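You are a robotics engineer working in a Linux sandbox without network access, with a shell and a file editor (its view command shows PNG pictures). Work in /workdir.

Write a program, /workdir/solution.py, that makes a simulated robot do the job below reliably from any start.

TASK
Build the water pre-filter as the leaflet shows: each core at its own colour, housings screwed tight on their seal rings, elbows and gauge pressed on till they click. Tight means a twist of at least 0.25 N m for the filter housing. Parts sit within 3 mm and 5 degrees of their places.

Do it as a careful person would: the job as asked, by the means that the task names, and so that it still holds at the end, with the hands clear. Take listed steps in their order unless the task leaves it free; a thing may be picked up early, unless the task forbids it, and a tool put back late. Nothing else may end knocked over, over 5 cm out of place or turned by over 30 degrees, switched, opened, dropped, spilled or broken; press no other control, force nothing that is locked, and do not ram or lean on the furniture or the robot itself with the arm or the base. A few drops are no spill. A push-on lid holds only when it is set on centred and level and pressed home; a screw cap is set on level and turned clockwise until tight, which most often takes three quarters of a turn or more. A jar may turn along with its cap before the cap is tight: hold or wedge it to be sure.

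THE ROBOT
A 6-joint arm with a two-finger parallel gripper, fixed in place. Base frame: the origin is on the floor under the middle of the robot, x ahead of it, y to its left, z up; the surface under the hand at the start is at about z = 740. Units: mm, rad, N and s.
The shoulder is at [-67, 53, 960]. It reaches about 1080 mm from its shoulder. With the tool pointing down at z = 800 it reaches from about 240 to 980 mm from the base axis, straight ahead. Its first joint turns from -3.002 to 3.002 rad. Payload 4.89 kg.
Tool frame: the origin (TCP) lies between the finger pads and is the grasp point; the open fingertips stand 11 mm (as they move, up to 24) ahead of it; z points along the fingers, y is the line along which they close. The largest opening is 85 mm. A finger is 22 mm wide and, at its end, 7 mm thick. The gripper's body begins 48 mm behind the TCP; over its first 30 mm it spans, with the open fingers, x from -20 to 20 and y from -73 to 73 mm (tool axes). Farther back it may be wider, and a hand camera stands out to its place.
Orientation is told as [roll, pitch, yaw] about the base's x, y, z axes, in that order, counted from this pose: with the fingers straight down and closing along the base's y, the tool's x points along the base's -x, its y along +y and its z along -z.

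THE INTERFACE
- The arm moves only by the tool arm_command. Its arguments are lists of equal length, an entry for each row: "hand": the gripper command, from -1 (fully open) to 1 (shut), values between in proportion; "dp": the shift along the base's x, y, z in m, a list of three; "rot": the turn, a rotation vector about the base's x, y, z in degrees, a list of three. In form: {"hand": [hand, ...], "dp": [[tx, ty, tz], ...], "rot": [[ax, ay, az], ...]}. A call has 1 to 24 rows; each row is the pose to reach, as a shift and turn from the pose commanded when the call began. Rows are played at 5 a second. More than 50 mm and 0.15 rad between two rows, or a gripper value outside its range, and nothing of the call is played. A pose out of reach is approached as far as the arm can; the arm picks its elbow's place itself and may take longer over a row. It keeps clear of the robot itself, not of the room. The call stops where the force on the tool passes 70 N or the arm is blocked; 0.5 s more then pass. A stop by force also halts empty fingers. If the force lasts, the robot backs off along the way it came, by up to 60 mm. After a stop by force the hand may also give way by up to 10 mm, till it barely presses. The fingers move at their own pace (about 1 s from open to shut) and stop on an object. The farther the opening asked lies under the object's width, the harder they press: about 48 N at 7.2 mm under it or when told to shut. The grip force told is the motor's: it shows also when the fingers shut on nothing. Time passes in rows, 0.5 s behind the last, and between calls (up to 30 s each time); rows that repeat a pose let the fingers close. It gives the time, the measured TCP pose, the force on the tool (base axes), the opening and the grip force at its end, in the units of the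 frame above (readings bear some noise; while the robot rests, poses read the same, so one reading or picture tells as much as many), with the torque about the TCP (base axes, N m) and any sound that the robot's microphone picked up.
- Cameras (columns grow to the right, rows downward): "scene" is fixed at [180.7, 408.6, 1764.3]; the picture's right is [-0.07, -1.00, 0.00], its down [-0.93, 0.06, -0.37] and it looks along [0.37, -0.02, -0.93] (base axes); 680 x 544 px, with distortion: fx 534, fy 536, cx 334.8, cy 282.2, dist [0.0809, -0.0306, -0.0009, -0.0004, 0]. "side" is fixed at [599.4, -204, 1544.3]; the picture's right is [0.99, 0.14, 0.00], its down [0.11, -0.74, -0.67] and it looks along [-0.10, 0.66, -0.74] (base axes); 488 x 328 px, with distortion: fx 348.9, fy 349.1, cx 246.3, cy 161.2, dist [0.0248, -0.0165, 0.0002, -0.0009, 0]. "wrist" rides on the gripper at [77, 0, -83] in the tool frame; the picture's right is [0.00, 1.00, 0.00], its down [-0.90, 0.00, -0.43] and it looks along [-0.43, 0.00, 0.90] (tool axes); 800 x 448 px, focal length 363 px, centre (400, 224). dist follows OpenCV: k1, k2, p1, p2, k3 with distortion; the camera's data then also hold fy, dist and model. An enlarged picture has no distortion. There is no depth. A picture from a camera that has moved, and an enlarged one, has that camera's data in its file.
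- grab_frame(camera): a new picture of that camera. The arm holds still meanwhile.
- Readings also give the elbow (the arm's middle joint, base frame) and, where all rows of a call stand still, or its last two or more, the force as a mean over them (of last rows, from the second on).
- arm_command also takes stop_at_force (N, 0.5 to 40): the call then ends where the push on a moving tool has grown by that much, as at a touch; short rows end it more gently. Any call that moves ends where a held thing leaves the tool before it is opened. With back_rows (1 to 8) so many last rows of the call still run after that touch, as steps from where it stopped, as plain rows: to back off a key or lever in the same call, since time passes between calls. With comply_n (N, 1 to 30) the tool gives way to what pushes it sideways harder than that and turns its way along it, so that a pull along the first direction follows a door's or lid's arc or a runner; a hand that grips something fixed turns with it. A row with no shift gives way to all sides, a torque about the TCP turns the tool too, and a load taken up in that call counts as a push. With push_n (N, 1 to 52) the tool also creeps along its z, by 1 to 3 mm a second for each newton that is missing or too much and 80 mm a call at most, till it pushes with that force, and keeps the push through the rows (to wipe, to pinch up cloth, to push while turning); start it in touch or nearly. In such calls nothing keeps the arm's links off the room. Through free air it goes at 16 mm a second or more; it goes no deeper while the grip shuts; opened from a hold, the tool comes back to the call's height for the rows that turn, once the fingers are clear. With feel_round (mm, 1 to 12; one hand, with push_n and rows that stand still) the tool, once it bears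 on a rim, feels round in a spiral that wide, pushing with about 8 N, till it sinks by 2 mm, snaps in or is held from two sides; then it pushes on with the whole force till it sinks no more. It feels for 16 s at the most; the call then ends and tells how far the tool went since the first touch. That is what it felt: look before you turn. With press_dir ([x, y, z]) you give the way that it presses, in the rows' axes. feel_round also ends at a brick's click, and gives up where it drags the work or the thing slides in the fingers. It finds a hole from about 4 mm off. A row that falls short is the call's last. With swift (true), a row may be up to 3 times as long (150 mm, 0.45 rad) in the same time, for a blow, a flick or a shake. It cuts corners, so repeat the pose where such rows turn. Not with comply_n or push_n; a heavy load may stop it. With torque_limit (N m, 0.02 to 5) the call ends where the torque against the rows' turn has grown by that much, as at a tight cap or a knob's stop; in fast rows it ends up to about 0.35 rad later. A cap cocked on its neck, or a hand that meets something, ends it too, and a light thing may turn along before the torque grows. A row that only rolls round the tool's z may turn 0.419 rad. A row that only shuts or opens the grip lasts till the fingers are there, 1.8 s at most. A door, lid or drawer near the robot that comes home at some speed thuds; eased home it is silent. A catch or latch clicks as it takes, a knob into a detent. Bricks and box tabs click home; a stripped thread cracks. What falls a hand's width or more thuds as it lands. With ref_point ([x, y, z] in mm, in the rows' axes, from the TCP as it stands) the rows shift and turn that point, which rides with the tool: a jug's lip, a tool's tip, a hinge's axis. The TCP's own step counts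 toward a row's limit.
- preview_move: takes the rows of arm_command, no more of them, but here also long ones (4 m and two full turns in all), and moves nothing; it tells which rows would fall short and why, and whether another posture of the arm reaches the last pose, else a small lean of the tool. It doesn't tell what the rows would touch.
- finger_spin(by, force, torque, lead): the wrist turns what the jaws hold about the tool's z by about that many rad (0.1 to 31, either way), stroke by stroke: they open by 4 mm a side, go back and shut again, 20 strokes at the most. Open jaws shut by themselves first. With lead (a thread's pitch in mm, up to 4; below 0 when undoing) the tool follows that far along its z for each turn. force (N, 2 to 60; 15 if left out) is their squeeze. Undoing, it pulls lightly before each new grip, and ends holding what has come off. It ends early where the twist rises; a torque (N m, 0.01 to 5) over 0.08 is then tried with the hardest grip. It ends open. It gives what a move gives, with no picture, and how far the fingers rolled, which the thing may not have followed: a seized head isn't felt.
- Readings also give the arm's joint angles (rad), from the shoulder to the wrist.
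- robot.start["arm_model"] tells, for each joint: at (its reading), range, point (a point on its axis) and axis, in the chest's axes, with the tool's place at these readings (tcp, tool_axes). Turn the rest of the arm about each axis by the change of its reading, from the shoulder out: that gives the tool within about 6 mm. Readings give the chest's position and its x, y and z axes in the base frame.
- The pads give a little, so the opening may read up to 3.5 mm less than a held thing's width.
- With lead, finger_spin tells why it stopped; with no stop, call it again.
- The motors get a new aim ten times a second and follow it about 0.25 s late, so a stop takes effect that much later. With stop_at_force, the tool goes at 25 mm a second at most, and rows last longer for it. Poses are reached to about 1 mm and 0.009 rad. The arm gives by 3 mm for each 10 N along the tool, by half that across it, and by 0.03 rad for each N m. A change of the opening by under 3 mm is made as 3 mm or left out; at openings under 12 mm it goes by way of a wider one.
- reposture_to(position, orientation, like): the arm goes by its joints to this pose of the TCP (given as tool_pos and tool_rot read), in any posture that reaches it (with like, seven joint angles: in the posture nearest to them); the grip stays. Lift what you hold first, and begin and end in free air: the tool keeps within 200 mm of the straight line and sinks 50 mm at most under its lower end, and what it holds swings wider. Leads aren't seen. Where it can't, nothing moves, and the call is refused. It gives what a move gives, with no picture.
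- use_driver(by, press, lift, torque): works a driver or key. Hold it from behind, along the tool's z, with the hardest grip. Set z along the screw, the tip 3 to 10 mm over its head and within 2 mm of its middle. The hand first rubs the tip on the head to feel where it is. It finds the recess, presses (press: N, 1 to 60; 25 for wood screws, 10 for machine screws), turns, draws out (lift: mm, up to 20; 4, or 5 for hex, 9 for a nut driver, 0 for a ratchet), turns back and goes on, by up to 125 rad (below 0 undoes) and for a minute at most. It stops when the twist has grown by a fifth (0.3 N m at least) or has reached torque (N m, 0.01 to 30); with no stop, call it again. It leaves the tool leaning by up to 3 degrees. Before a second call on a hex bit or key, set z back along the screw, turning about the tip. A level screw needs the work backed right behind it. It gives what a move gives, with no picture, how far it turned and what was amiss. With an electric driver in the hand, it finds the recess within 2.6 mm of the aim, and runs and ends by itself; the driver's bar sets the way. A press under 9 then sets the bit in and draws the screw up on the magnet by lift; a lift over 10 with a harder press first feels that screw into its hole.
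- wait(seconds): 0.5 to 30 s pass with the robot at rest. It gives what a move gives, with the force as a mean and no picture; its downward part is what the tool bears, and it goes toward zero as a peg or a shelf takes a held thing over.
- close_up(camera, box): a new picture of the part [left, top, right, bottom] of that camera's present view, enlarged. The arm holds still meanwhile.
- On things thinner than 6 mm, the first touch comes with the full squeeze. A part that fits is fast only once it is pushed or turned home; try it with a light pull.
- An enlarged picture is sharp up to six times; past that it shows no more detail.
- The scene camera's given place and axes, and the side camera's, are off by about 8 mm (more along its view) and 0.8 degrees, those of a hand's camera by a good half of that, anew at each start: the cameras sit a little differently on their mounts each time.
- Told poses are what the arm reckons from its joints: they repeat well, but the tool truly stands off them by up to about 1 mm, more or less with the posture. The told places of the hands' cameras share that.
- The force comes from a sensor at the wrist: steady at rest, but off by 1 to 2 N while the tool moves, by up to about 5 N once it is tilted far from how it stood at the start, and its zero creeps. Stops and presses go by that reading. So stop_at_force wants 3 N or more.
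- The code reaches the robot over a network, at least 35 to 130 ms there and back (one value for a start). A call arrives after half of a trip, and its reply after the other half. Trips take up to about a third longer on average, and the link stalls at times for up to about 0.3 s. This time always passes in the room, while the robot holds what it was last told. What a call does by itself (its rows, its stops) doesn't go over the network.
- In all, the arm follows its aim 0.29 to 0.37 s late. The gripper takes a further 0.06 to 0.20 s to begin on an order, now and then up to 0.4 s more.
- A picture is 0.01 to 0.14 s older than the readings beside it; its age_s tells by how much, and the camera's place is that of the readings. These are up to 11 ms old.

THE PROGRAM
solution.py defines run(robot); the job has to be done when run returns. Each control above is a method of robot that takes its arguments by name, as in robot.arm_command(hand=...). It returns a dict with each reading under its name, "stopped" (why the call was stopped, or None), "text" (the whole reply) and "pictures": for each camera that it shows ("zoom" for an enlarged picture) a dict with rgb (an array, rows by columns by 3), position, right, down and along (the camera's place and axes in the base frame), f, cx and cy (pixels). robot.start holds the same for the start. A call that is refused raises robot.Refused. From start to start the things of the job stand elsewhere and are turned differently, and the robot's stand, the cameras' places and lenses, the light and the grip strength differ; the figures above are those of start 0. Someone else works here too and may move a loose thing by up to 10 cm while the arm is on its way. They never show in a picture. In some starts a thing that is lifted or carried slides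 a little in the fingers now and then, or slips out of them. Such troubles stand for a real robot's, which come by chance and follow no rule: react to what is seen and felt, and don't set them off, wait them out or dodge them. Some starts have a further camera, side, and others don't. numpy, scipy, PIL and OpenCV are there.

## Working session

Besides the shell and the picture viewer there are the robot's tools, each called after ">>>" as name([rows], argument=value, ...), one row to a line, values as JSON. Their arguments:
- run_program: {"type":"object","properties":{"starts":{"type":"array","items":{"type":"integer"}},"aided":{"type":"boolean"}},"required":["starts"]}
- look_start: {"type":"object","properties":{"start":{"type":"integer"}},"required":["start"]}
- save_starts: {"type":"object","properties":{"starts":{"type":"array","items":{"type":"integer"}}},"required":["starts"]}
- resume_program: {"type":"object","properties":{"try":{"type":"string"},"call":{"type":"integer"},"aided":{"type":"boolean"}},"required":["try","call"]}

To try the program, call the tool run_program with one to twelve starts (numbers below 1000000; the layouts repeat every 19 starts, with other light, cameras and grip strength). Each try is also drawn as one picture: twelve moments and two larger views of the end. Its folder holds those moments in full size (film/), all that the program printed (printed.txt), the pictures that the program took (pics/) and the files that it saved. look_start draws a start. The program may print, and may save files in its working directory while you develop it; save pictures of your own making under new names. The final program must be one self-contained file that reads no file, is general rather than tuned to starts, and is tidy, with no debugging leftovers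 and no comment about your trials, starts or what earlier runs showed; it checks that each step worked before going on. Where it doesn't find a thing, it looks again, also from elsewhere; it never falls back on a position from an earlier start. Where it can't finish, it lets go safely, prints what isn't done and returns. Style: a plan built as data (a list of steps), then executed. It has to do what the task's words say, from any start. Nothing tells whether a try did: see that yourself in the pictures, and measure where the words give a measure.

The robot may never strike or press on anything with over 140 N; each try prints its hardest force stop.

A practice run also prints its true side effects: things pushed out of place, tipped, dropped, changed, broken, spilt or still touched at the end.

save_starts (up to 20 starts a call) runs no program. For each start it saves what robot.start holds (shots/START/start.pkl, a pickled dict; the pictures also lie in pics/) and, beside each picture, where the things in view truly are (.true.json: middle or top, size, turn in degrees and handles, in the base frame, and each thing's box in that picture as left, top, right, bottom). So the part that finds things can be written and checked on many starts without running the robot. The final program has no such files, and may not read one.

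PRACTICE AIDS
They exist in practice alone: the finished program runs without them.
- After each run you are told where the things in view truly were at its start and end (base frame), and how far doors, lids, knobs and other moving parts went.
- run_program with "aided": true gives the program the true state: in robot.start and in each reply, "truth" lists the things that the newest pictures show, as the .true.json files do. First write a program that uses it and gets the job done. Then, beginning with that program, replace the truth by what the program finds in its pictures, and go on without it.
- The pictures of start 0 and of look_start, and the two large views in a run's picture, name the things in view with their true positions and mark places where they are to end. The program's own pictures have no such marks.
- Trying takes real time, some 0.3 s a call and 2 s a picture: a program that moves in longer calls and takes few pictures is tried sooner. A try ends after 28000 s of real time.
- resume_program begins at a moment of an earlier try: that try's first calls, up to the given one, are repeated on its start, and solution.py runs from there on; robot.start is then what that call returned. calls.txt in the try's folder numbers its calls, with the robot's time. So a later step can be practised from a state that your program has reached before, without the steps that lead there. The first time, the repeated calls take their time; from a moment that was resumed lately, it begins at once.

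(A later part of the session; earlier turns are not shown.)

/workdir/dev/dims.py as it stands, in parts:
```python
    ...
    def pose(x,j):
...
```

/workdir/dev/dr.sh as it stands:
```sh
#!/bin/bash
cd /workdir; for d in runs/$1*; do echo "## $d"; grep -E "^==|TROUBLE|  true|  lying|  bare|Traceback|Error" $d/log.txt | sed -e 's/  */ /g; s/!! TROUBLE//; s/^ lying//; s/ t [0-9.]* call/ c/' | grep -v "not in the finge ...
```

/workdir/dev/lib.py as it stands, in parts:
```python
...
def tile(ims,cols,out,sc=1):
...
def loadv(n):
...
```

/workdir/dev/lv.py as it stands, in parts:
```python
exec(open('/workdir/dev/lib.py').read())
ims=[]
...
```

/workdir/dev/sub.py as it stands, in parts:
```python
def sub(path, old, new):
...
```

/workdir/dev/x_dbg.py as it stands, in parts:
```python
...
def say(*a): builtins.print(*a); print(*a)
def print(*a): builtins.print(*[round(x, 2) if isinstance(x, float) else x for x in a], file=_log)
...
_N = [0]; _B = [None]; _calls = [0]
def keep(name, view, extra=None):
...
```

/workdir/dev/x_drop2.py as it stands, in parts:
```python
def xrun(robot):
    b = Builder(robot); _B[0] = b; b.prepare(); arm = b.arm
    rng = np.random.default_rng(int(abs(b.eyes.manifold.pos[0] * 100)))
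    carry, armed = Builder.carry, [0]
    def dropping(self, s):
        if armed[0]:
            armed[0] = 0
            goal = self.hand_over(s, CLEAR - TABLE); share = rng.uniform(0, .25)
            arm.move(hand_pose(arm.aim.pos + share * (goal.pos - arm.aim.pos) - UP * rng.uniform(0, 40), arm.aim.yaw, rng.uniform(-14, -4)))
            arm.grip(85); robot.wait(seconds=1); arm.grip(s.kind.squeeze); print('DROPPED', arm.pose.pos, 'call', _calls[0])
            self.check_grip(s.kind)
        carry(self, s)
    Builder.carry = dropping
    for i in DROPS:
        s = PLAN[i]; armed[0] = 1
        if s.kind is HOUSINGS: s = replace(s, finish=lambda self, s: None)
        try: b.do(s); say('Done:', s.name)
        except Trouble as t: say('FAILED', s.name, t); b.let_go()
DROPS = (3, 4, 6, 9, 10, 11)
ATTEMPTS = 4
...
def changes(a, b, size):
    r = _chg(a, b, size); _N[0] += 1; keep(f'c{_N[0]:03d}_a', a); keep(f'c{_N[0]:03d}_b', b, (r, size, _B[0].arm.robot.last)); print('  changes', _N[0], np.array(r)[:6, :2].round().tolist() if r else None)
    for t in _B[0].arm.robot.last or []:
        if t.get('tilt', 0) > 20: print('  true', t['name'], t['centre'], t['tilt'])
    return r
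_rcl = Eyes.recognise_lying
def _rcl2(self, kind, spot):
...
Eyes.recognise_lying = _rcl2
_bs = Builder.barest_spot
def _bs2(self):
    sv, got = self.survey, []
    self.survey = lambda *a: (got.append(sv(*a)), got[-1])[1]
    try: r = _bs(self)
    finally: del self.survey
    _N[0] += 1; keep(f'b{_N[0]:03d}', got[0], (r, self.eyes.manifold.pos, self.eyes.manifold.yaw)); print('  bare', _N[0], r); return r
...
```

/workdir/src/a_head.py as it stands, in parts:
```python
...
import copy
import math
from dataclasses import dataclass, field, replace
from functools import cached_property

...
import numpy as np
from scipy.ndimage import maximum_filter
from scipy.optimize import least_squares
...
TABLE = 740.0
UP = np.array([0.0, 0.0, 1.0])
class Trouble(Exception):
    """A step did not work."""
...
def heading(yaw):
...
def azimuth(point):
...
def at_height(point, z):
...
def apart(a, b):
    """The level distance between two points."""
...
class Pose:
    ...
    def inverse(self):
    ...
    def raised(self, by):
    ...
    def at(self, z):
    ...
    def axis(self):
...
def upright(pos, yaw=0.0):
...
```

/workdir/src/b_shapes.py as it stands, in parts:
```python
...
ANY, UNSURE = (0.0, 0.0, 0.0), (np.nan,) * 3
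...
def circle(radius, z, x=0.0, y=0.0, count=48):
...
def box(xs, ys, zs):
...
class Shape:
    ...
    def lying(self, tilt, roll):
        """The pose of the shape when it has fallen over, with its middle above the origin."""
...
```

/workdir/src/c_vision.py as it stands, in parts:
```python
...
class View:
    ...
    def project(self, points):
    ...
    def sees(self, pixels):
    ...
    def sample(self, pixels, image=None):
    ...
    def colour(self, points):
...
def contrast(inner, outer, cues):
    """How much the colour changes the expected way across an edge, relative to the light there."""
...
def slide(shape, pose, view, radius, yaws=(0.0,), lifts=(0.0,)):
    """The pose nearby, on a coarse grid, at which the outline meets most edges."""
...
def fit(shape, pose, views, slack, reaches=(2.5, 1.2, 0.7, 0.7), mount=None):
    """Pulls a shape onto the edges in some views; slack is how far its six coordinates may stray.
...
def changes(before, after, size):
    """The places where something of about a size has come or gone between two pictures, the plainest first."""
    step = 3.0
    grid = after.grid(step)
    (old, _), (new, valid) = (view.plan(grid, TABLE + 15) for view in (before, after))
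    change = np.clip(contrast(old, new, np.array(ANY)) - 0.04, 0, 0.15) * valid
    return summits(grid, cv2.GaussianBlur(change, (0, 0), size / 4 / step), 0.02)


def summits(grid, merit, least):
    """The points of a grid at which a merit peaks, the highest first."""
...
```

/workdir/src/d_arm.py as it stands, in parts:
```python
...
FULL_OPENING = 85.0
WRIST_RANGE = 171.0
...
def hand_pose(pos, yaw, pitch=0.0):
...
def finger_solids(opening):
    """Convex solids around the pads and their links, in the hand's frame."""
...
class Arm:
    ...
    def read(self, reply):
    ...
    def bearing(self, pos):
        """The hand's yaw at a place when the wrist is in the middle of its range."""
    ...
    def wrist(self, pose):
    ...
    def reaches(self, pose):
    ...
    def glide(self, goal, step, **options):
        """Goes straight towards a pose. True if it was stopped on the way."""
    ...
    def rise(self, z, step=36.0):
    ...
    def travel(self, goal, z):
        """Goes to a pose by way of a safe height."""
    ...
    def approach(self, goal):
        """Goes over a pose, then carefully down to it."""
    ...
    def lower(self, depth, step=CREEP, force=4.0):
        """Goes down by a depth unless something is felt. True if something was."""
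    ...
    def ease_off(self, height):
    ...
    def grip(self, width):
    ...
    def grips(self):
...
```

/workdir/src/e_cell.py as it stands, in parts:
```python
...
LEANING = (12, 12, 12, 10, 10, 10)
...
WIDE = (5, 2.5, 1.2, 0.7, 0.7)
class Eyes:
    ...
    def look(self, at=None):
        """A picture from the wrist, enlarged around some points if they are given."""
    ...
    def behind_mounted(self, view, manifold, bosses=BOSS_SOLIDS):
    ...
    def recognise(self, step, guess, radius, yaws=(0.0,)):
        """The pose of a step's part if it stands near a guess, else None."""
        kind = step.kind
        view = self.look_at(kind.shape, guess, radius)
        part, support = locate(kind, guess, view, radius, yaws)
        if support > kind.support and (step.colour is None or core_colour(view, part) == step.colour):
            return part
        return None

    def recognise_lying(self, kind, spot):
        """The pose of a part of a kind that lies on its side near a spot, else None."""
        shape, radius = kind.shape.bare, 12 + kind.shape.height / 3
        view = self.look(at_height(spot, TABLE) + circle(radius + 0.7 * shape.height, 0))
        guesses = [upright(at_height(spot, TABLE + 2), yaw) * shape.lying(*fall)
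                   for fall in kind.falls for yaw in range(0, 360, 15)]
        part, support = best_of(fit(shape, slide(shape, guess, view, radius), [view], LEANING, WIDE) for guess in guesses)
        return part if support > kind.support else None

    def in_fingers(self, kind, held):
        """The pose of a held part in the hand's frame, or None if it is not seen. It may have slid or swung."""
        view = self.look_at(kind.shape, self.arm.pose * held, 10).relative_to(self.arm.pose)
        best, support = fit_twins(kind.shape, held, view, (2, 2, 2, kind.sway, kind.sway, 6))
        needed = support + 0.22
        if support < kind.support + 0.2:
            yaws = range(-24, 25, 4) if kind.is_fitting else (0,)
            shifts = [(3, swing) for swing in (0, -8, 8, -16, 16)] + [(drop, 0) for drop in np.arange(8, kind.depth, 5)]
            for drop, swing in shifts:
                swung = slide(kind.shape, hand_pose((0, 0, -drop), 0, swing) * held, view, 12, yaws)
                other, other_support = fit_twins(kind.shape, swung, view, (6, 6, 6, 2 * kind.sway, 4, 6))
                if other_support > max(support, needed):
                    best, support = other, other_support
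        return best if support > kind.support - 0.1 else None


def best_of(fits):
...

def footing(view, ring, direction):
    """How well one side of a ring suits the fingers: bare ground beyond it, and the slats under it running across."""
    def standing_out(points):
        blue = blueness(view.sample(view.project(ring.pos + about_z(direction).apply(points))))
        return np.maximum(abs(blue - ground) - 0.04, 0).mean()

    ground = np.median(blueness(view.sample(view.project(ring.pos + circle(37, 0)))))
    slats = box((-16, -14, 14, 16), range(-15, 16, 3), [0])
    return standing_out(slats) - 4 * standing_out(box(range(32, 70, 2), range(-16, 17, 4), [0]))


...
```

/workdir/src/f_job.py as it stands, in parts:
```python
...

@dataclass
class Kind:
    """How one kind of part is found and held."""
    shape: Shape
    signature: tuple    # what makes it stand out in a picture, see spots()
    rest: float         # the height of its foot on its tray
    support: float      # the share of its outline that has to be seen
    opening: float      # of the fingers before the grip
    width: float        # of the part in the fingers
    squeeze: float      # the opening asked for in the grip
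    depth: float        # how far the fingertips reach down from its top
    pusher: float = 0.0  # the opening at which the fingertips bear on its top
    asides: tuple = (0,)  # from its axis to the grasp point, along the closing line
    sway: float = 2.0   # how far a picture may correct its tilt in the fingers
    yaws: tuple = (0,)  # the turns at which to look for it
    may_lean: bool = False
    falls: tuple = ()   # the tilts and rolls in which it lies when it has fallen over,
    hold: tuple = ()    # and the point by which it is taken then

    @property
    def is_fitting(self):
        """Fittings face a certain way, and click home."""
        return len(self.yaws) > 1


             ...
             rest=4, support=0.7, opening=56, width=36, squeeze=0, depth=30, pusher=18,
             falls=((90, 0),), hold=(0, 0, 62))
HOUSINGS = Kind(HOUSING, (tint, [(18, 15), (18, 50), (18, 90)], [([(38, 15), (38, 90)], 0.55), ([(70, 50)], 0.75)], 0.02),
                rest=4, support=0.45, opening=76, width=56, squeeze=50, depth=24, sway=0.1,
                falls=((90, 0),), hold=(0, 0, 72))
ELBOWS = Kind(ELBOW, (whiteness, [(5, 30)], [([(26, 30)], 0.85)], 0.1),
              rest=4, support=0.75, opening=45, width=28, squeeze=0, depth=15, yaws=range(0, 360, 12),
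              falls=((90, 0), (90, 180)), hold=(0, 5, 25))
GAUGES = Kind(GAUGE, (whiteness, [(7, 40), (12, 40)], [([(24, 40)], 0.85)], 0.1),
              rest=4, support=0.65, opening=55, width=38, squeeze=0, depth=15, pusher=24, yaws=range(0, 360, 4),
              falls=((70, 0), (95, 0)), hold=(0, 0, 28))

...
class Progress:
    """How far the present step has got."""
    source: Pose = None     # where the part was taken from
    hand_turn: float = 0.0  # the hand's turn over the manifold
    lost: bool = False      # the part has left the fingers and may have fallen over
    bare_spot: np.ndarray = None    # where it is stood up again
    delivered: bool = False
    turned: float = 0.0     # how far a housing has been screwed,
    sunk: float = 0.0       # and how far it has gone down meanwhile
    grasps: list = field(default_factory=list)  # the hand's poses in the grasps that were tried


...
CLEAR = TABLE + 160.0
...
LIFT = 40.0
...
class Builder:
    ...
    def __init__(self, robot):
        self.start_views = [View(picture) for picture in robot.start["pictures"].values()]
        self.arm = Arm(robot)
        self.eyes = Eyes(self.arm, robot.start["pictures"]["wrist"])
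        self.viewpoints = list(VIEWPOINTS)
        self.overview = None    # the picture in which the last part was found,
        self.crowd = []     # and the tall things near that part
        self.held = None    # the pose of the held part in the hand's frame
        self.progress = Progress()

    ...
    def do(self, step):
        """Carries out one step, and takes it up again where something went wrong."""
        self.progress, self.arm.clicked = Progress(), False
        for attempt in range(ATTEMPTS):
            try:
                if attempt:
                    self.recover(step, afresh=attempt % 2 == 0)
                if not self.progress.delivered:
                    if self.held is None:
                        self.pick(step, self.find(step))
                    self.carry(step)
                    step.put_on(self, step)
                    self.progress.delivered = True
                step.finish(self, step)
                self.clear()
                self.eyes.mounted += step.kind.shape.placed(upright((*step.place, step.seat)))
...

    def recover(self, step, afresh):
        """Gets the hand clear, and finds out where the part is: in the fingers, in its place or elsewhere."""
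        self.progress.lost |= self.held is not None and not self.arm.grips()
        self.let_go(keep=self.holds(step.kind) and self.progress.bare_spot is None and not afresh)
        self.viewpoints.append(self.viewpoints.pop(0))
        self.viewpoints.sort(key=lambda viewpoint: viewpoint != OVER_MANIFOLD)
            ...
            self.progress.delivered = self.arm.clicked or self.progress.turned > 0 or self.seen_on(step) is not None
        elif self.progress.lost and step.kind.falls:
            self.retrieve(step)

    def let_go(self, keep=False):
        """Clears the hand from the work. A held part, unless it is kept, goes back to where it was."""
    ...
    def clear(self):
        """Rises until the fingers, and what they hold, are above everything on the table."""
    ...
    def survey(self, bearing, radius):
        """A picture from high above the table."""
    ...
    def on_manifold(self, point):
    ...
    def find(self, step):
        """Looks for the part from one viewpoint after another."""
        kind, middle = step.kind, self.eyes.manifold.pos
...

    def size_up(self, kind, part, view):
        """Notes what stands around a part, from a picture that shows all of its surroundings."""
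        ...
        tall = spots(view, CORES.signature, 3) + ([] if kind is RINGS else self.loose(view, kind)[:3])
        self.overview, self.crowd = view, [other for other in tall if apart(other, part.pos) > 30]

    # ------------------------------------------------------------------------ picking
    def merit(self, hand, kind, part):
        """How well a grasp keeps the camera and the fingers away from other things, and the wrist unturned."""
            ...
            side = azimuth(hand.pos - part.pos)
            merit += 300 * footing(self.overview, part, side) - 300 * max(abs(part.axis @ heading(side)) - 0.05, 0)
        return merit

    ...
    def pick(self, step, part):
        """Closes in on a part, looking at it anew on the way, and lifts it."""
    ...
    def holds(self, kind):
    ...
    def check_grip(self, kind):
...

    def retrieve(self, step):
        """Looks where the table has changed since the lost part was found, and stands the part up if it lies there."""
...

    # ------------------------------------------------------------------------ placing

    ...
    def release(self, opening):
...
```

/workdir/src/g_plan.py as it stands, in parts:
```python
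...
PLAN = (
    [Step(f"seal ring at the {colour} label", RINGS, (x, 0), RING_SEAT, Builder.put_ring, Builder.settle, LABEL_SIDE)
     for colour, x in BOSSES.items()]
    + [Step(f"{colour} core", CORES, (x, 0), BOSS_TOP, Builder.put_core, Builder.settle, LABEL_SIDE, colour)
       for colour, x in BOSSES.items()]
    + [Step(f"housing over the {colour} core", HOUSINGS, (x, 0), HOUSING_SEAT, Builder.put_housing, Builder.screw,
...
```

View /workdir/v/a.png

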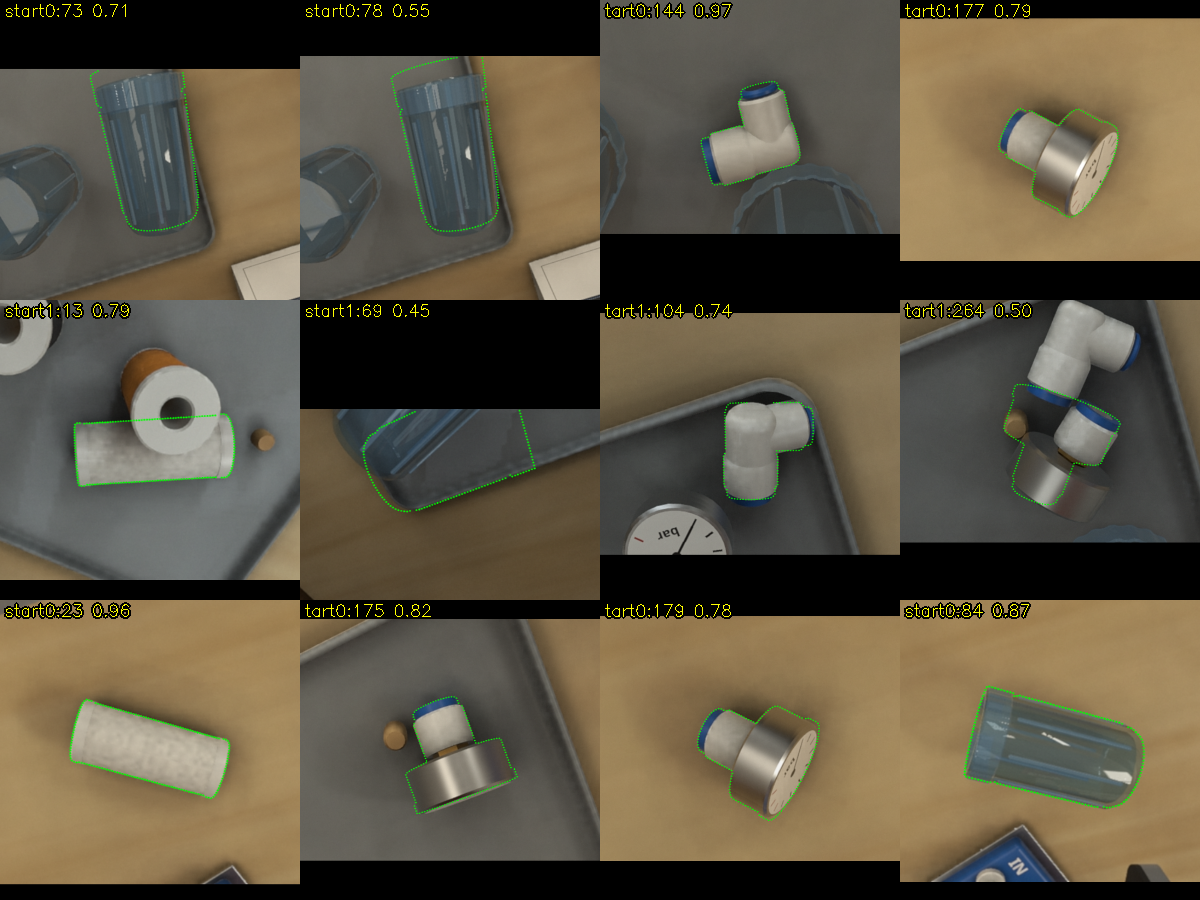

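```bash
cd /workdir; python - <<'EOF'
exec(open('/workdir/dev/sub.py').read())
sub('a_head.py', 'from scipy.ndimage import maximum_filter', 'from scipy.ndimage import maximum_filter, minimum_filter')
sub('c_vision.py', '''    change = np.clip(contrast(old, new, np.array(ANY)) - 0.04, 0, 0.15) * valid
    return summits(grid, cv2.GaussianBlur(change, (0, 0), size / 4 / step), 0.02)
''', '''    alike = np.clip(new, minimum_filter(old, (3, 3, 1)), maximum_filter(old, (3, 3, 1)))
    change = np.clip(contrast(alike, new, np.array(ANY)) - 0.03, 0, 0.1) * valid
    return summits(grid, cv2.GaussianBlur(change, (0, 0), size / 4 / step), 0.005)
''')
EOF
cat > dev/t27.py <<'EOF'
exec(open('/workdir/dev/lib.py').read())
for d in sorted(glob.glob('runs/'+sys.argv[1]+'*')):
  seen=set()
  for f in sorted(glob.glob(d+'/c*_b.vw')):
    a,b=loadv(f[:-5]+'_a'),loadv(f[:-3]); r,size,T=b.extra
    k={85:'core',100:'housing',34:'elbow',36:'gauge'}[round(size)]
    key=(k,tuple(a.origin.round(1)),a.rgb.sum())
    if key in seen: continue
    seen.add(key)
    T=[t for t in T or [] if k in t['name'] and 'tray' not in t['name'] and 20<t.get('tilt',0)<150]
    L=changes(a,b,size)
    print(d[-2:],f[-9:-5],k,len(L),[round(min([apart(l,t['centre']) for t in T]+[999])) for l in L[:6]])
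EOF
python dev/t27.py 043; dev/dr.sh 043_start2 | awk '/elbow at IN/,/pressure/' | grep -v "core"
```

```text
t0 c020 core 2 [13, 79]
t0 c040 core 5 [999, 999, 999, 999, 999]
t0 c072 housing 18 [44, 394, 429, 397, 542, 451]
t0 c105 elbow 2 [8, 172]
t0 c143 elbow 2 [1, 107]
t0 c174 gauge 80 [31, 30, 63, 62, 503, 327]
t1 c011 core 2 [41, 35]
t1 c040 core 27 [9, 21, 366, 274, 765, 166]
t1 c068 housing 2 [26, 83]
t1 c103 elbow 107 [5, 272, 325, 470, 335, 202]
t1 c263 gauge 88 [30, 15, 590, 666, 405, 401]
t2 c011 core 2 [25, 157]
t2 c030 core 27 [36, 74, 172, 421, 376, 595]
t2 c068 housing 22 [24, 78, 197, 716, 315, 260]
t2 c090 elbow 6 [4, 231, 127, 150, 419, 320]
t2 c114 elbow 8 [999, 999, 999, 999, 999, 999]
t2 c231 gauge 115 [50, 14, 29, 218, 223, 245]
t4 c011 core 1 [5]
t4 c030 core 20 [185, 783, 509, 243, 128, 322]
t4 c052 housing 3 [999, 999, 999]
t4 c071 elbow 94 [194, 20, 190, 421, 666, 534]
t4 c099 elbow 10 [8, 200, 245, 190, 153, 131]
t4 c134 gauge 9 [75, 1, 41, 105, 198, 159]
== elbow at IN c 309
 ('the part is not in the fingers',) call 330
 true elbow fitting [790.0, 285.0, 753.0] 92
 l091_ELBOW sup 0.47 [783.83 286.02 739.06] az -80 tilt 86 2s False
 l092_ELBOW sup 0.99 [789.08 278.81 753.2 ] az 9 tilt 92 2s True
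 bare 93 [302.65 422.85 740. ]
 l094_ELBOW sup 0.96 [309.79 418.73 750.76] az 132 tilt 92 2s True
== elbow at OUT c 426
 ('the part is not in the fingers',) call 455
 true elbow fitting [746.0, 288.0, 761.0] 180
 l115_ELBOW sup 0.31 [786.2 213.75 756.33] az -150 tilt 92 2s False
 l116_ELBOW sup 0.56 [752.98 290.89 732.68] az 26 tilt 112 2s False
 ('the arm did not reach [1098. 560. 925.]: it fell short',) call 465
 true elbow fitting [746.0, 288.0, 761.0] 180
 l118_ELBOW sup 0.58 [753.07 290.45 732.68] az 27 tilt 113 2s False
 l119_ELBOW sup 0.30 [785.34 209.32 752.46] az 104 tilt 88 2s False
 l120_ELBOW sup 0.51 [596.87 534.07 757.69] az 177 tilt 99 2s False
 l121_ELBOW sup 0.28 [887.53 494.15 753.43] az -42 tilt 91 2s False
 ('the part was not found',) call 541
 ('the part was not found',) call 605
== pressure gauge c 607
```

```bash
cd /workdir; cat > /tmp/t.py <<'EOF'
exec(open('/workdir/dev/lib.py').read())
ims=[]
for f in ('runs/043_start1/c263','runs/043_start4/c071','runs/043_start4/c030'):
    a,b=loadv(f+'_a'),loadv(f+'_b'); print(a.told.pos-b.told.pos,(a.told.rot*b.told.rot.inv()).as_rotvec(degrees=True), np.median((b.rgb+5)/(a.rgb+5),axis=(0,1)))
    ims+=[b.rgb[:,:,::-1].astype(np.uint8),np.clip(128+3*(b.rgb-a.rgb),0,255)[:,:,::-1].astype(np.uint8)]
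tile(ims,2,'v/a.png',.7)
EOF
python /tmp/t.py
```

```text
[ 2.1  0.  -0.1] [-0.08  0.19  0.17] [1.08 1.08 1.08]
[0.9 0.4 0.3] [ 0.03 -0.07  0.11] [1.08 1.08 1.08]
[ 0.4 -0.1 -1. ] [ 0.16 -0.44  0.19] [1.23 1.23 1.23]
```

View /workdir/v/a.png

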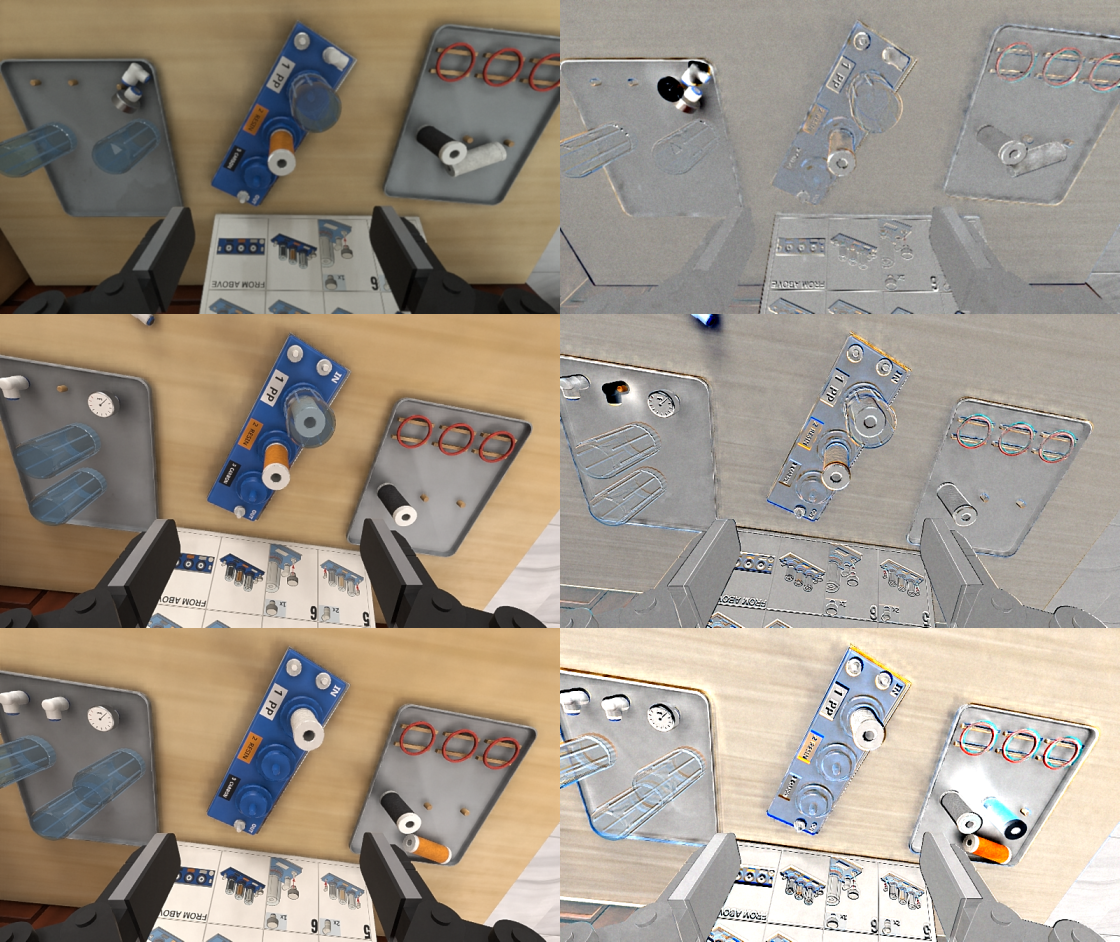

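```bash
cd /workdir; python - <<'EOF'
exec(open('/workdir/dev/sub.py').read())
import re
sub('a_head.py', 'import math\n', 'import math\nfrom collections import defaultdict\n')
sub('c_vision.py', '''    alike = np.clip(new,''', '''    old = old * np.median((new[valid] + 1) / (old[valid] + 1))
    alike = np.clip(new,''')
sub('c_vision.py', '(0, 0), size / 4 / step), 0.005)', '(0, 0), size / 4 / step), 0.008)')
s=open('src/e_cell.py').read()
a=s.index('    def recognise_lying'); b=s.index('    def in_fingers'); s=s[:a]+s[b:]
s=s.replace('''def footing(''','''def locate_lying(kind, spot, views):
    """The pose of a part that has fallen over near a spot, and the share of its outline that is seen."""
    shape = kind.shape.bare
    guesses = [upright(at_height(spot, TABLE + 2), yaw) * shape.lying(*fall)
               for fall in kind.falls for yaw in range(0, 360, 15)]
    return best_of(fit(shape, slide(shape, guess, view, 15 + shape.height / 3), views, LEANING, WIDE)
                   for guess in guesses for view in views)


def footing(''')
open('src/e_cell.py','w').write(s)
sub('f_job.py', '''@dataclass
class Kind:''', '''@dataclass(eq=False)
class Kind:''')
sub('f_job.py', '''    hold: tuple = ()    # and the point by which it is taken then
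''', '''    holds: tuple = ()   # and the places along its axis by which it may be taken then, the best first
''')
sub('f_job.py', 'hold=(0, 0, 62))', 'holds=(62, 18, 40, 74))')
sub('f_job.py', 'hold=(0, 0, 72))', 'holds=(72, 30, 50))')
sub('f_job.py', 'falls=((90, 0), (90, 180)), hold=(0, 5, 25))', 'falls=((90, 0), (90, 180), (180, 0)), holds=(25, 17, 31))')
sub('f_job.py', 'falls=((70, 0), (95, 0)), hold=(0, 0, 28))', 'falls=((68, 0), (95, 0), (180, 0)), holds=(28, 35, 21))')
sub('f_job.py', '''    lost: bool = False      # the part has left the fingers and may have fallen over
    bare_spot: np.ndarray = None    # where it is stood up again
''', '')
sub('f_job.py', '''        self.progress.lost |= self.held is not None and not self.arm.grips()
        self.let_go(keep=self.holds(step.kind) and self.progress.bare_spot is None and not afresh)
''', '''        self.let_go(keep=self.holds(step.kind) and self.progress.source.tilt == 0 and not afresh)
''')
sub('f_job.py', '''        elif self.progress.lost and step.kind.falls:
            self.retrieve(step)
''', '')
sub('f_job.py', '''        self.overview = None    # the picture in which the last part was found,
        self.crowd = []     # and the tall things near that part
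''', '''        self.overviews = defaultdict(list)  # for each kind, the pictures in which its parts were found
        self.crowd = []     # the tall things near the last of them
''')
sub('f_job.py', '''                        self.pick(step, self.find(step))
''', '''                        self.fetch(step)
''')
sub('f_job.py', '''    def recover(self, step, afresh):''', '''    def fetch(self, step):
        part = self.find(step)
        if part is None and step.kind.falls and self.retrieve(step.kind):
            part = self.find(step)
        if part is None:
            raise Trouble("the part was not found")
        self.pick(step, part)

    def recover(self, step, afresh):''')
sub('f_job.py', '''"""Looks for the part from one viewpoint after another."""''', '''"""Looks for the standing part from one viewpoint after another. None if it is seen from none of them."""''')
sub('f_job.py', '''                    return part
        raise Trouble("the part was not found")
''', '''                    return part
        return None
''')
sub('f_job.py', '''        self.overview, self.crowd = view, [other for other in tall if apart(other, part.pos) > 30]
''', '''        self.overviews[kind].append(view)
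        self.crowd = [other for other in tall if apart(other, part.pos) > 30]
''')
sub('f_job.py', '''            merit += 300 * footing(self.overview, part, side) - 300 * max(abs(part.axis @ heading(side)) - 0.05, 0)
''', '''            merit += 300 * footing(self.overviews[kind][-1], part, side)
            merit -= 300 * max(abs(part.axis @ heading(side)) - 0.05, 0)
''')
s=open('src/f_job.py').read()
a=s.index('    def retrieve'); b=s.index('    # ------------------------------------------------------------------------ placing')
s=s[:a]+'''    def retrieve(self, kind):
        """Looks where the table has changed for a part that has fallen over, and stands it up. True if there is one."""
        leads = []
        for before in self.overviews[kind][::-1]:
            self.arm.travel(before.told * self.eyes.camera.inverse(), CLEAR + 25)
            view = self.eyes.behind_mounted(self.eyes.look(), self.eyes.manifold)
            for lead in changes(before, view, kind.shape.height)[:8]:
                if not self.on_manifold(lead) and all(apart(lead, other) > 15 for other in leads):
                    leads.append(lead)
                    part = self.look_down(kind, lead)
                    if part is not None:
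                        self.size_up(kind, part, view)
                        self.stand_up(kind, part)
                        return True
        return False

    def look_down(self, kind, spot):
        """The pose of a part that has fallen over near a spot, seen from two sides. None if there is none."""
        over = at_height(min(apart(spot, (0, 0)) - 15, 860) * heading(azimuth(spot)), CLEAR + 70)
        self.arm.width, views = FULL_OPENING, []
        for turn in (-50, 50):
            self.arm.travel(hand_pose(over, azimuth(spot) + turn), over[2])
            view = self.eyes.look(circle(20 + kind.shape.height, TABLE, *spot[:2]))
            views.append(self.eyes.behind_mounted(view, self.eyes.manifold))
        part, support = locate_lying(kind, spot, views)
        return part if support > 0.6 else None

    def stand_up(self, kind, part):
        """Lays a fallen part where the table is bare, and turns it upright there by up to a quarter turn at a time."""
        spot, middle = self.barest_spot(kind), self.eyes.manifold.pos
        self.take_lying(kind, part, [hand for hold in kind.holds for hand in self.across(kind, part, hold, 0)])
        self.set_down(kind, spot, 0)
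        for _ in range(2):
            part = self.look_down(kind, spot)
            if part is None:
                raise Trouble("the part does not lie where it was laid")
            hands = self.across(kind, part, kind.holds[0], -30)
            upside_down = part.tilt > 135
            self.take_lying(kind, part, hands if upside_down else [max(hands, key=lambda hand: hand.axis @ part.axis)])
            self.set_down(kind, spot, 60 if upside_down else part.tilt - 30)
            if not upside_down:
                break
        self.viewpoints.insert(0, (azimuth(spot) - azimuth(middle), apart(spot, (0, 0)) - apart(middle, (0, 0))))

    def barest_spot(self, kind):
        """A place near the robot where the table is bare, with room to its left for the leaning hand."""
        def clutter(spot):
            pixels = view.project(upright(spot, self.arm.bearing(spot))(room))
            return np.where(view.sees(pixels), contrast(table, view.sample(pixels), np.array(ANY)), 0.3).mean()

        ahead = azimuth(self.eyes.manifold.pos)
        view = self.survey(ahead, 460)
        self.overviews[kind].append(view)
        table = view.colour(self.eyes.manifold(circle(170, 0)))
        room = box(range(-80, 81, 10), range(-80, 241, 10), [0])
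        return min((at_height(radius * heading(ahead + turn), TABLE)
                    for radius in range(400, 601, 20) for turn in range(-40, 31, 4)), key=clutter)

    def across(self, kind, part, hold, pitch):
        """The two grasps across a fallen part at a place along its axis, with the fingertips just off the ground."""
        ground = part(kind.shape.points)[:, 2].min()
        hands = []
        for turn in (-90, 90):
            hand = hand_pose(part((0, 5 * (kind is ELBOWS), hold)), azimuth(part.rot.apply((0, 1, 0))) + turn, pitch)
            short = max(ground + 2 - hand(np.vstack(finger_solids(kind.width)))[:, 2].min(), 0)
            hands.append(Pose(hand.pos + short * (hand.axis + UP) / (hand.axis[2] + 1), hand.rot))
        return hands

    def take_lying(self, kind, part, hands):
        """Lifts a fallen part by the best of some grasps that the hand gets down to."""
        arm = self.arm
        arm.width = kind.opening - 3
        hands = [hand for hand in hands if abs(arm.wrist(hand)) < WRIST_RANGE - 2 and arm.reaches(hand.raised(LIFT))]
        for hand in sorted(hands, key=lambda hand: -self.merit(hand, kind, part)):
            arm.travel(hand.at(CLEAR + 25), CLEAR + 25)
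            if arm.glide(hand.raised(20), 5.0, stop_at_force=4) or arm.lower(20, 1.0):
                arm.ease_off(2.0)
            if arm.pose.pos[2] < hand.pos[2] + 5:
                arm.grip(kind.squeeze)
                self.progress.source, self.held = part, arm.pose.inverse() * part
                arm.rise(arm.aim.pos[2] + LIFT, 8)
                self.check_grip(kind)
                return
        raise Trouble("the hand does not get down to the fallen part")

    def set_down(self, kind, spot, pitch):
        """Sets the held part down on the table, with the hand pitched to the left."""
        arm = self.arm
        hand = hand_pose(spot, arm.bearing(spot) + 90, pitch)
        hand = hand.raised(TABLE - (hand * self.held)(kind.shape.points)[:, 2].min())
        arm.travel(hand.at(CLEAR + 80), CLEAR + 80)
        arm.approach(hand.raised(10))
        if not arm.lower(20):
            raise Trouble("the part does not come down on the table")
        arm.ease_off(1.0)
        self.release(kind.opening)
        arm.rise(arm.aim.pos[2] + LIFT, 8)
        self.clear()

'''+s[b:]
open('src/f_job.py','w').write(s)

d=open('dev/x_drop2.py').read()
a=d.index('_rcl = Eyes'); b=d.index('_bs = Builder')
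d=d[:a]+'''_ll = locate_lying
def locate_lying(kind, spot, views):
    global fit
    f, t0 = fit, time.process_time(); fit = _fit
    try: P, s = _ll(kind, spot, views)
    finally: fit = f
    _N[0] += 1; nm = [n for n, x in globals().items() if x is kind.shape and n.isupper()][0]
    for v, c in zip(views, 'lm'): keep(f'{c}{_N[0]:03d}_{nm}', v, (spot, P.pos, P.rot.as_quat(), s, _B[0].arm.robot.last))
    print(f'  lying l{_N[0]:03d}_{nm} sup {s:.2f}', P(kind.shape.middle).round(), f'az {azimuth(P.axis):.0f} tilt {P.tilt:.0f} {time.process_time() - t0:.0f}s')
    return P, s
'''+d[b:].replace('_bs2(self)','_bs2(self, kind)').replace('_bs(self)','_bs(self, kind)')
d=d.replace("if t.get('tilt', 0) > 20:","if t.get('tilt', 0) > 20 and {85:'core',100:'housing',34:'elbow',36:'gauge'}[round(size)] in t['name'] and t['centre'][2] < 800:")
d=d.replace("s = PLAN[i]; armed[0] = 1","s = PLAN[i]; armed[0] = i in DROPS").replace("for i in DROPS:","for i in range(3, 12):").replace("DROPS = (3, 4, 6, 9, 10, 11)","DROPS = (3, 5, 7, 9, 10, 11)")
d=d.replace("say('Done:', s.name)","print('Done:', s.name)").replace("rng.uniform(0, 40)","rng.uniform(20, 60)")
open('dev/x_drop2.py','w').write(d)
EOF
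python dev/t27.py 043 | cut -c1-60; dev/build.sh dev/x_dbg.py dev/x_drop2.py
```

```text
t0 c020 core 2 [10, 76]
t0 c040 core 3 [999, 999, 999]
t0 c072 housing 2 [37, 78]
t0 c105 elbow 2 [8, 172]
t0 c143 elbow 2 [1, 107]
t0 c174 gauge 2 [19, 31]
t1 c011 core 2 [44, 35]
t1 c040 core 3 [9, 18, 86]
t1 c068 housing 2 [25, 86]
t1 c103 elbow 9 [6, 118, 268, 284, 449, 245]
t1 c263 gauge 6 [19, 30, 476, 525, 249, 607]
t2 c011 core 2 [26, 156]
t2 c030 core 2 [74, 34]
t2 c068 housing 2 [18, 194]
t2 c090 elbow 2 [4, 231]
t2 c114 elbow 4 [999, 999, 999, 999]
t2 c231 gauge 5 [17, 29, 47, 223, 252]
t4 c011 core 2 [5, 103]
t4 c030 core 3 [11, 137, 86]
t4 c052 housing 2 [999, 999]
t4 c071 elbow 2 [24, 184]
t4 c099 elbow 3 [8, 203, 190]
t4 c134 gauge 4 [1, 71, 41, 105]
```

```bash
cd /workdir; sed -i 's/self.progress.source.tilt == 0/self.progress.source.tilt < 45/' src/f_job.py; sed -i 's/for i in range(3, 12):/for i in range(12):/; /if s.kind is HOUSINGS: s = replace/d' dev/x_drop2.py; dev/build.sh dev/x_dbg.py dev/x_drop2.py
```

```text
(no output)
```

>>> run_program(starts=[1,2,5,9,13,14], aided=true)

```text
start 1: the program ran to its end; ended at 2534 s after 1176 calls; force stops 0; side effects: none; picture: runs/044_start1/film.png
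truly, at the start (base frame, mm): filter manifold middle [542.0, 538.0, 774.0], turned 15.0 degrees; seal ring middle [178.0, 775.0, 754.0], turned -51.0 degrees; white filter core middle [272.0, 850.0, 786.0], turned -51.0 degrees; seal ring middle [225.0, 717.0, 754.0], turned -51.0 degrees; orange filter core middle [319.0, 792.0, 786.0], turned -51.0 degrees; seal ring middle [272.0, 658.0, 754.0], turned -51.0 degrees; black filter core middle [366.0, 733.0, 786.0], turned -51.0 degrees; filter housing middle [714.0, 382.0, 794.0], turned -45.0 degrees; filter housing middle [820.0, 382.0, 794.0], turned -45.0 degrees; filter housing middle [820.0, 276.0, 794.0], turned -45.0 degrees; elbow fitting middle [717.0, 258.0, 761.0], turned -45.0 degrees; elbow fitting middle [760.0, 215.0, 761.0], turned -45.0 degrees; pressure gauge middle [666.0, 313.0, 762.0], turned -45.0 degrees; filter core tray middle [303.0, 779.0, 748.0], turned -51.0 degrees
truly, at the end (base frame, mm): filter manifold middle [538.0, 537.0, 774.0], turned 15.0 degrees; seal ring middle [536.0, 548.0, 776.0], turned -74.0 degrees; white filter core middle [457.0, 526.0, 830.0], turned -147.0 degrees; seal ring middle [457.0, 527.0, 776.0], turned -70.0 degrees; orange filter core middle [536.0, 547.0, 830.0], turned -4.0 degrees; seal ring middle [616.0, 569.0, 776.0], turned -74.0 degrees; black filter core middle [615.0, 569.0, 830.0], turned -110.0 degrees; filter housing middle [615.0, 569.0, 829.0], turned -12.0 degrees; filter housing middle [456.0, 527.0, 829.0], turned 95.0 degrees; filter housing middle [536.0, 548.0, 829.0], turned 42.0 degrees; elbow fitting middle [396.0, 515.0, 785.0], turned 16.0 degrees; elbow fitting middle [673.0, 589.0, 785.0], turned 14.0 degrees; pressure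 gauge middle [414.0, 468.0, 786.0], turned 15.0 degrees; filter core tray middle [303.0, 779.0, 748.0], turned -51.0 degrees; filter housing tray middle [784.0, 344.0, 748.0], turned -45.0 degrees; pre-filter leaflet middle [688.0, 799.0, 873.0], turned -46.0 degrees

start 2: the program ran to its end; ended at 2600 s after 1187 calls; force stops 0; side effects: none; picture: runs/044_start2/film.png
truly, at the start (base frame, mm): filter manifold middle [513.0, 553.0, 774.0], turned -167.0 degrees; seal ring middle [224.0, 789.0, 754.0], turned -49.0 degrees; white filter core middle [315.0, 867.0, 786.0], turned -49.0 degrees; seal ring middle [273.0, 732.0, 754.0], turned -49.0 degrees; orange filter core middle [364.0, 811.0, 786.0], turned -49.0 degrees; seal ring middle [322.0, 675.0, 754.0], turned -49.0 degrees; black filter core middle [413.0, 754.0, 786.0], turned -49.0 degrees; filter housing middle [756.0, 399.0, 794.0], turned -44.0 degrees; filter housing middle [862.0, 400.0, 794.0], turned -44.0 degrees; filter housing middle [863.0, 294.0, 794.0], turned -44.0 degrees; elbow fitting middle [760.0, 275.0, 761.0], turned -44.0 degrees; elbow fitting middle [803.0, 233.0, 761.0], turned -44.0 degrees; pressure gauge middle [708.0, 329.0, 762.0], turned -44.0 degrees
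truly, at the end (base frame, mm): filter manifold middle [513.0, 553.0, 774.0], turned -167.0 degrees; seal ring middle [435.0, 524.0, 776.0], turned 103.0 degrees; white filter core middle [595.0, 561.0, 830.0], turned -150.0 degrees; seal ring middle [595.0, 561.0, 776.0], turned 104.0 degrees; orange filter core middle [516.0, 542.0, 830.0], turned 172.0 degrees; seal ring middle [516.0, 542.0, 776.0], turned -31.0 degrees; black filter core middle [436.0, 525.0, 830.0], turned -113.0 degrees; filter housing middle [801.0, 613.0, 769.0], turned 45.0 degrees; filter housing middle [595.0, 561.0, 829.0], turned 170.0 degrees; filter housing middle [516.0, 543.0, 829.0], turned -121.0 degrees; elbow fitting middle [377.0, 506.0, 785.0], turned -168.0 degrees; elbow fitting middle [656.0, 570.0, 785.0], turned -167.0 degrees; pressure gauge middle [640.0, 618.0, 786.0], turned -167.0 degrees; pre-filter leaflet middle [777.0, 803.0, 873.0], turned -45.0 degrees; filter housing tray middle [827.0, 363.0, 748.0], turned -44.0 degrees; filter core tray middle [349.0, 797.0, 748.0], turned -49.0 degrees
FAILED housing over the black core the hand does not get down to the fallen part

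start 5: the program ran to its end; ended at 2895 s after 1283 calls; force stops 0; side effects: none; picture: runs/044_start5/film.png
truly, at the start (base frame, mm): filter manifold middle [504.0, 611.0, 774.0], turned 51.0 degrees; seal ring middle [159.0, 857.0, 754.0], turned -37.0 degrees; white filter core middle [231.0, 953.0, 786.0], turned -37.0 degrees; seal ring middle [219.0, 812.0, 754.0], turned -37.0 degrees; orange filter core middle [291.0, 908.0, 786.0], turned -37.0 degrees; seal ring middle [280.0, 767.0, 754.0], turned -37.0 degrees; black filter core middle [351.0, 863.0, 786.0], turned -37.0 degrees; filter housing middle [679.0, 488.0, 794.0], turned -45.0 degrees; filter housing middle [785.0, 488.0, 794.0], turned -45.0 degrees; filter housing middle [785.0, 382.0, 794.0], turned -45.0 degrees; elbow fitting middle [682.0, 364.0, 761.0], turned -45.0 degrees; elbow fitting middle [725.0, 321.0, 761.0], turned -45.0 degrees; pressure gauge middle [631.0, 419.0, 762.0], turned -45.0 degrees
truly, at the end (base frame, mm): filter manifold middle [499.0, 610.0, 774.0], turned 50.0 degrees; seal ring middle [491.0, 617.0, 776.0], turned -42.0 degrees; white filter core middle [437.0, 554.0, 830.0], turned -4.0 degrees; seal ring middle [544.0, 679.0, 776.0], turned -48.0 degrees; orange filter core middle [491.0, 616.0, 830.0], turned 36.0 degrees; seal ring middle [438.0, 554.0, 776.0], turned -46.0 degrees; black filter core middle [384.0, 944.0, 761.0], turned -135.0 degrees; filter housing middle [543.0, 679.0, 829.0], turned -30.0 degrees; filter housing middle [438.0, 554.0, 829.0], turned 28.0 degrees; filter housing middle [490.0, 617.0, 829.0], turned 69.0 degrees; elbow fitting middle [395.0, 510.0, 785.0], turned 50.0 degrees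; elbow fitting middle [828.0, 516.0, 761.0], turned -56.0 degrees; pressure gauge middle [437.0, 482.0, 786.0], turned 50.0 degrees; filter housing tray middle [754.0, 452.0, 748.0], turned -46.0 degrees
FAILED black core the hand does not get down to the fallen part
FAILED elbow at OUT the part was not found

start 9: the program ran to its end; ended at 2234 s after 1035 calls; force stops 0; side effects: none; picture: runs/044_start9/film.png
truly, at the start (base frame, mm): filter manifold middle [429.0, 426.0, 774.0], turned -170.0 degrees; seal ring middle [120.0, 668.0, 754.0], turned -34.0 degrees; white filter core middle [188.0, 768.0, 786.0], turned -34.0 degrees; seal ring middle [182.0, 626.0, 754.0], turned -34.0 degrees; orange filter core middle [249.0, 725.0, 786.0], turned -34.0 degrees; seal ring middle [244.0, 584.0, 754.0], turned -34.0 degrees; black filter core middle [311.0, 683.0, 786.0], turned -34.0 degrees; filter housing middle [643.0, 311.0, 794.0], turned -45.0 degrees; filter housing middle [750.0, 311.0, 794.0], turned -45.0 degrees; filter housing middle [750.0, 205.0, 794.0], turned -45.0 degrees; elbow fitting middle [647.0, 187.0, 761.0], turned -45.0 degrees; elbow fitting middle [689.0, 145.0, 761.0], turned -45.0 degrees; pressure gauge middle [595.0, 242.0, 762.0], turned -45.0 degrees; filter housing tray middle [714.0, 276.0, 748.0], turned -45.0 degrees
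truly, at the end (base frame, mm): filter manifold middle [431.0, 424.0, 774.0], turned -169.0 degrees; seal ring middle [513.0, 428.0, 776.0], turned 101.0 degrees; white filter core middle [513.0, 428.0, 830.0], turned -104.0 degrees; seal ring middle [433.0, 413.0, 776.0], turned 100.0 degrees; orange filter core middle [433.0, 413.0, 830.0], turned -179.0 degrees; seal ring middle [353.0, 398.0, 776.0], turned 98.0 degrees; black filter core middle [353.0, 398.0, 830.0], turned -68.0 degrees; filter housing middle [433.0, 413.0, 829.0], turned -147.0 degrees; filter housing middle [353.0, 397.0, 829.0], turned -146.0 degrees; filter housing middle [514.0, 428.0, 829.0], turned -137.0 degrees; elbow fitting middle [575.0, 435.0, 785.0], turned -170.0 degrees; elbow fitting middle [684.0, 203.0, 761.0], turned 31.0 degrees; pressure gauge middle [272.0, 295.0, 758.0], turned 15.0 degrees
FAILED elbow at OUT the part is no longer where it was
FAILED pressure gauge the arm did not reach [ 268.  295. 1080.]: it fell short

start 13: the program ran to its end; ended at 2442 s after 1075 calls; force stops 0; side effects: none; picture: runs/044_start13/film.png
truly, at the start (base frame, mm): filter manifold middle [505.0, 644.0, 774.0], turned -34.0 degrees; seal ring middle [119.0, 852.0, 754.0], turned -53.0 degrees; white filter core middle [215.0, 924.0, 786.0], turned -53.0 degrees; seal ring middle [165.0, 792.0, 754.0], turned -53.0 degrees; orange filter core middle [260.0, 865.0, 786.0], turned -53.0 degrees; seal ring middle [210.0, 732.0, 754.0], turned -53.0 degrees; black filter core middle [305.0, 805.0, 786.0], turned -53.0 degrees; filter housing middle [643.0, 453.0, 794.0], turned -45.0 degrees; filter housing middle [750.0, 453.0, 794.0], turned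 -45.0 degrees; filter housing middle [750.0, 346.0, 794.0], turned -45.0 degrees; elbow fitting middle [647.0, 329.0, 761.0], turned -45.0 degrees; elbow fitting middle [689.0, 286.0, 761.0], turned -45.0 degrees; pressure gauge middle [595.0, 383.0, 762.0], turned -45.0 degrees; filter housing tray middle [714.0, 417.0, 748.0], turned -45.0 degrees
truly, at the end (base frame, mm): filter manifold middle [503.0, 643.0, 774.0], turned -34.0 degrees; seal ring middle [510.0, 652.0, 776.0], turned -125.0 degrees; white filter core middle [442.0, 699.0, 830.0], turned -52.0 degrees; seal ring middle [443.0, 698.0, 776.0], turned -126.0 degrees; orange filter core middle [510.0, 652.0, 830.0], turned -54.0 degrees; seal ring middle [577.0, 605.0, 776.0], turned -132.0 degrees; black filter core middle [577.0, 606.0, 830.0], turned -15.0 degrees; filter housing middle [577.0, 606.0, 829.0], turned -25.0 degrees; filter housing middle [510.0, 652.0, 829.0], turned -117.0 degrees; filter housing middle [442.0, 699.0, 829.0], turned -12.0 degrees; elbow fitting middle [670.0, 368.0, 754.0], turned -2.0 degrees; elbow fitting middle [394.0, 737.0, 785.0], turned -34.0 degrees; pressure gauge middle [370.0, 692.0, 786.0], turned -35.0 degrees; filter core tray middle [244.0, 853.0, 748.0], turned -53.0 degrees; pre-filter leaflet middle [679.0, 820.0, 873.0], turned -45.0 degrees
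FAILED elbow at OUT the part is not in the fingers

start 14: the program ran to its end; ended at 2685 s after 1229 calls; force stops 0; side effects: none; picture: runs/044_start14/film.png
truly, at the start (base frame, mm): filter manifold middle [519.0, 474.0, 774.0], turned -170.0 degrees; seal ring middle [255.0, 721.0, 754.0], turned -29.0 degrees; white filter core middle [312.0, 827.0, 786.0], turned -29.0 degrees; seal ring middle [321.0, 685.0, 754.0], turned -29.0 degrees; orange filter core middle [378.0, 791.0, 786.0], turned -29.0 degrees; seal ring middle [386.0, 649.0, 754.0], turned -29.0 degrees; black filter core middle [444.0, 755.0, 786.0], turned -29.0 degrees; filter housing middle [785.0, 382.0, 794.0], turned -45.0 degrees; filter housing middle [891.0, 382.0, 794.0], turned -45.0 degrees; filter housing middle [891.0, 276.0, 794.0], turned -45.0 degrees; elbow fitting middle [788.0, 258.0, 761.0], turned -45.0 degrees; elbow fitting middle [831.0, 215.0, 761.0], turned -45.0 degrees; pressure gauge middle [737.0, 313.0, 762.0], turned -45.0 degrees
truly, at the end (base frame, mm): filter manifold middle [521.0, 475.0, 774.0], turned -170.0 degrees; seal ring middle [603.0, 478.0, 776.0], turned 103.0 degrees; white filter core middle [604.0, 478.0, 830.0], turned 99.0 degrees; seal ring middle [442.0, 451.0, 776.0], turned -106.0 degrees; orange filter core middle [522.0, 464.0, 830.0], turned 172.0 degrees; seal ring middle [522.0, 464.0, 776.0], turned -83.0 degrees; black filter core middle [441.0, 450.0, 830.0], turned 172.0 degrees; filter housing middle [522.0, 464.0, 829.0], turned 146.0 degrees; filter housing middle [442.0, 450.0, 829.0], turned 157.0 degrees; filter housing middle [603.0, 478.0, 829.0], turned -140.0 degrees;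 elbow fitting middle [664.0, 483.0, 785.0], turned -170.0 degrees; elbow fitting middle [931.0, 448.0, 753.0], turned 120.0 degrees; pressure gauge middle [791.0, 516.0, 755.0], turned 96.0 degrees; filter housing tray middle [856.0, 347.0, 748.0], turned -45.0 degrees; pre-filter leaflet middle [820.0, 749.0, 873.0], turned -45.0 degrees
FAILED elbow at OUT the hand does not get down to the fallen part
FAILED pressure gauge the part was not found
```

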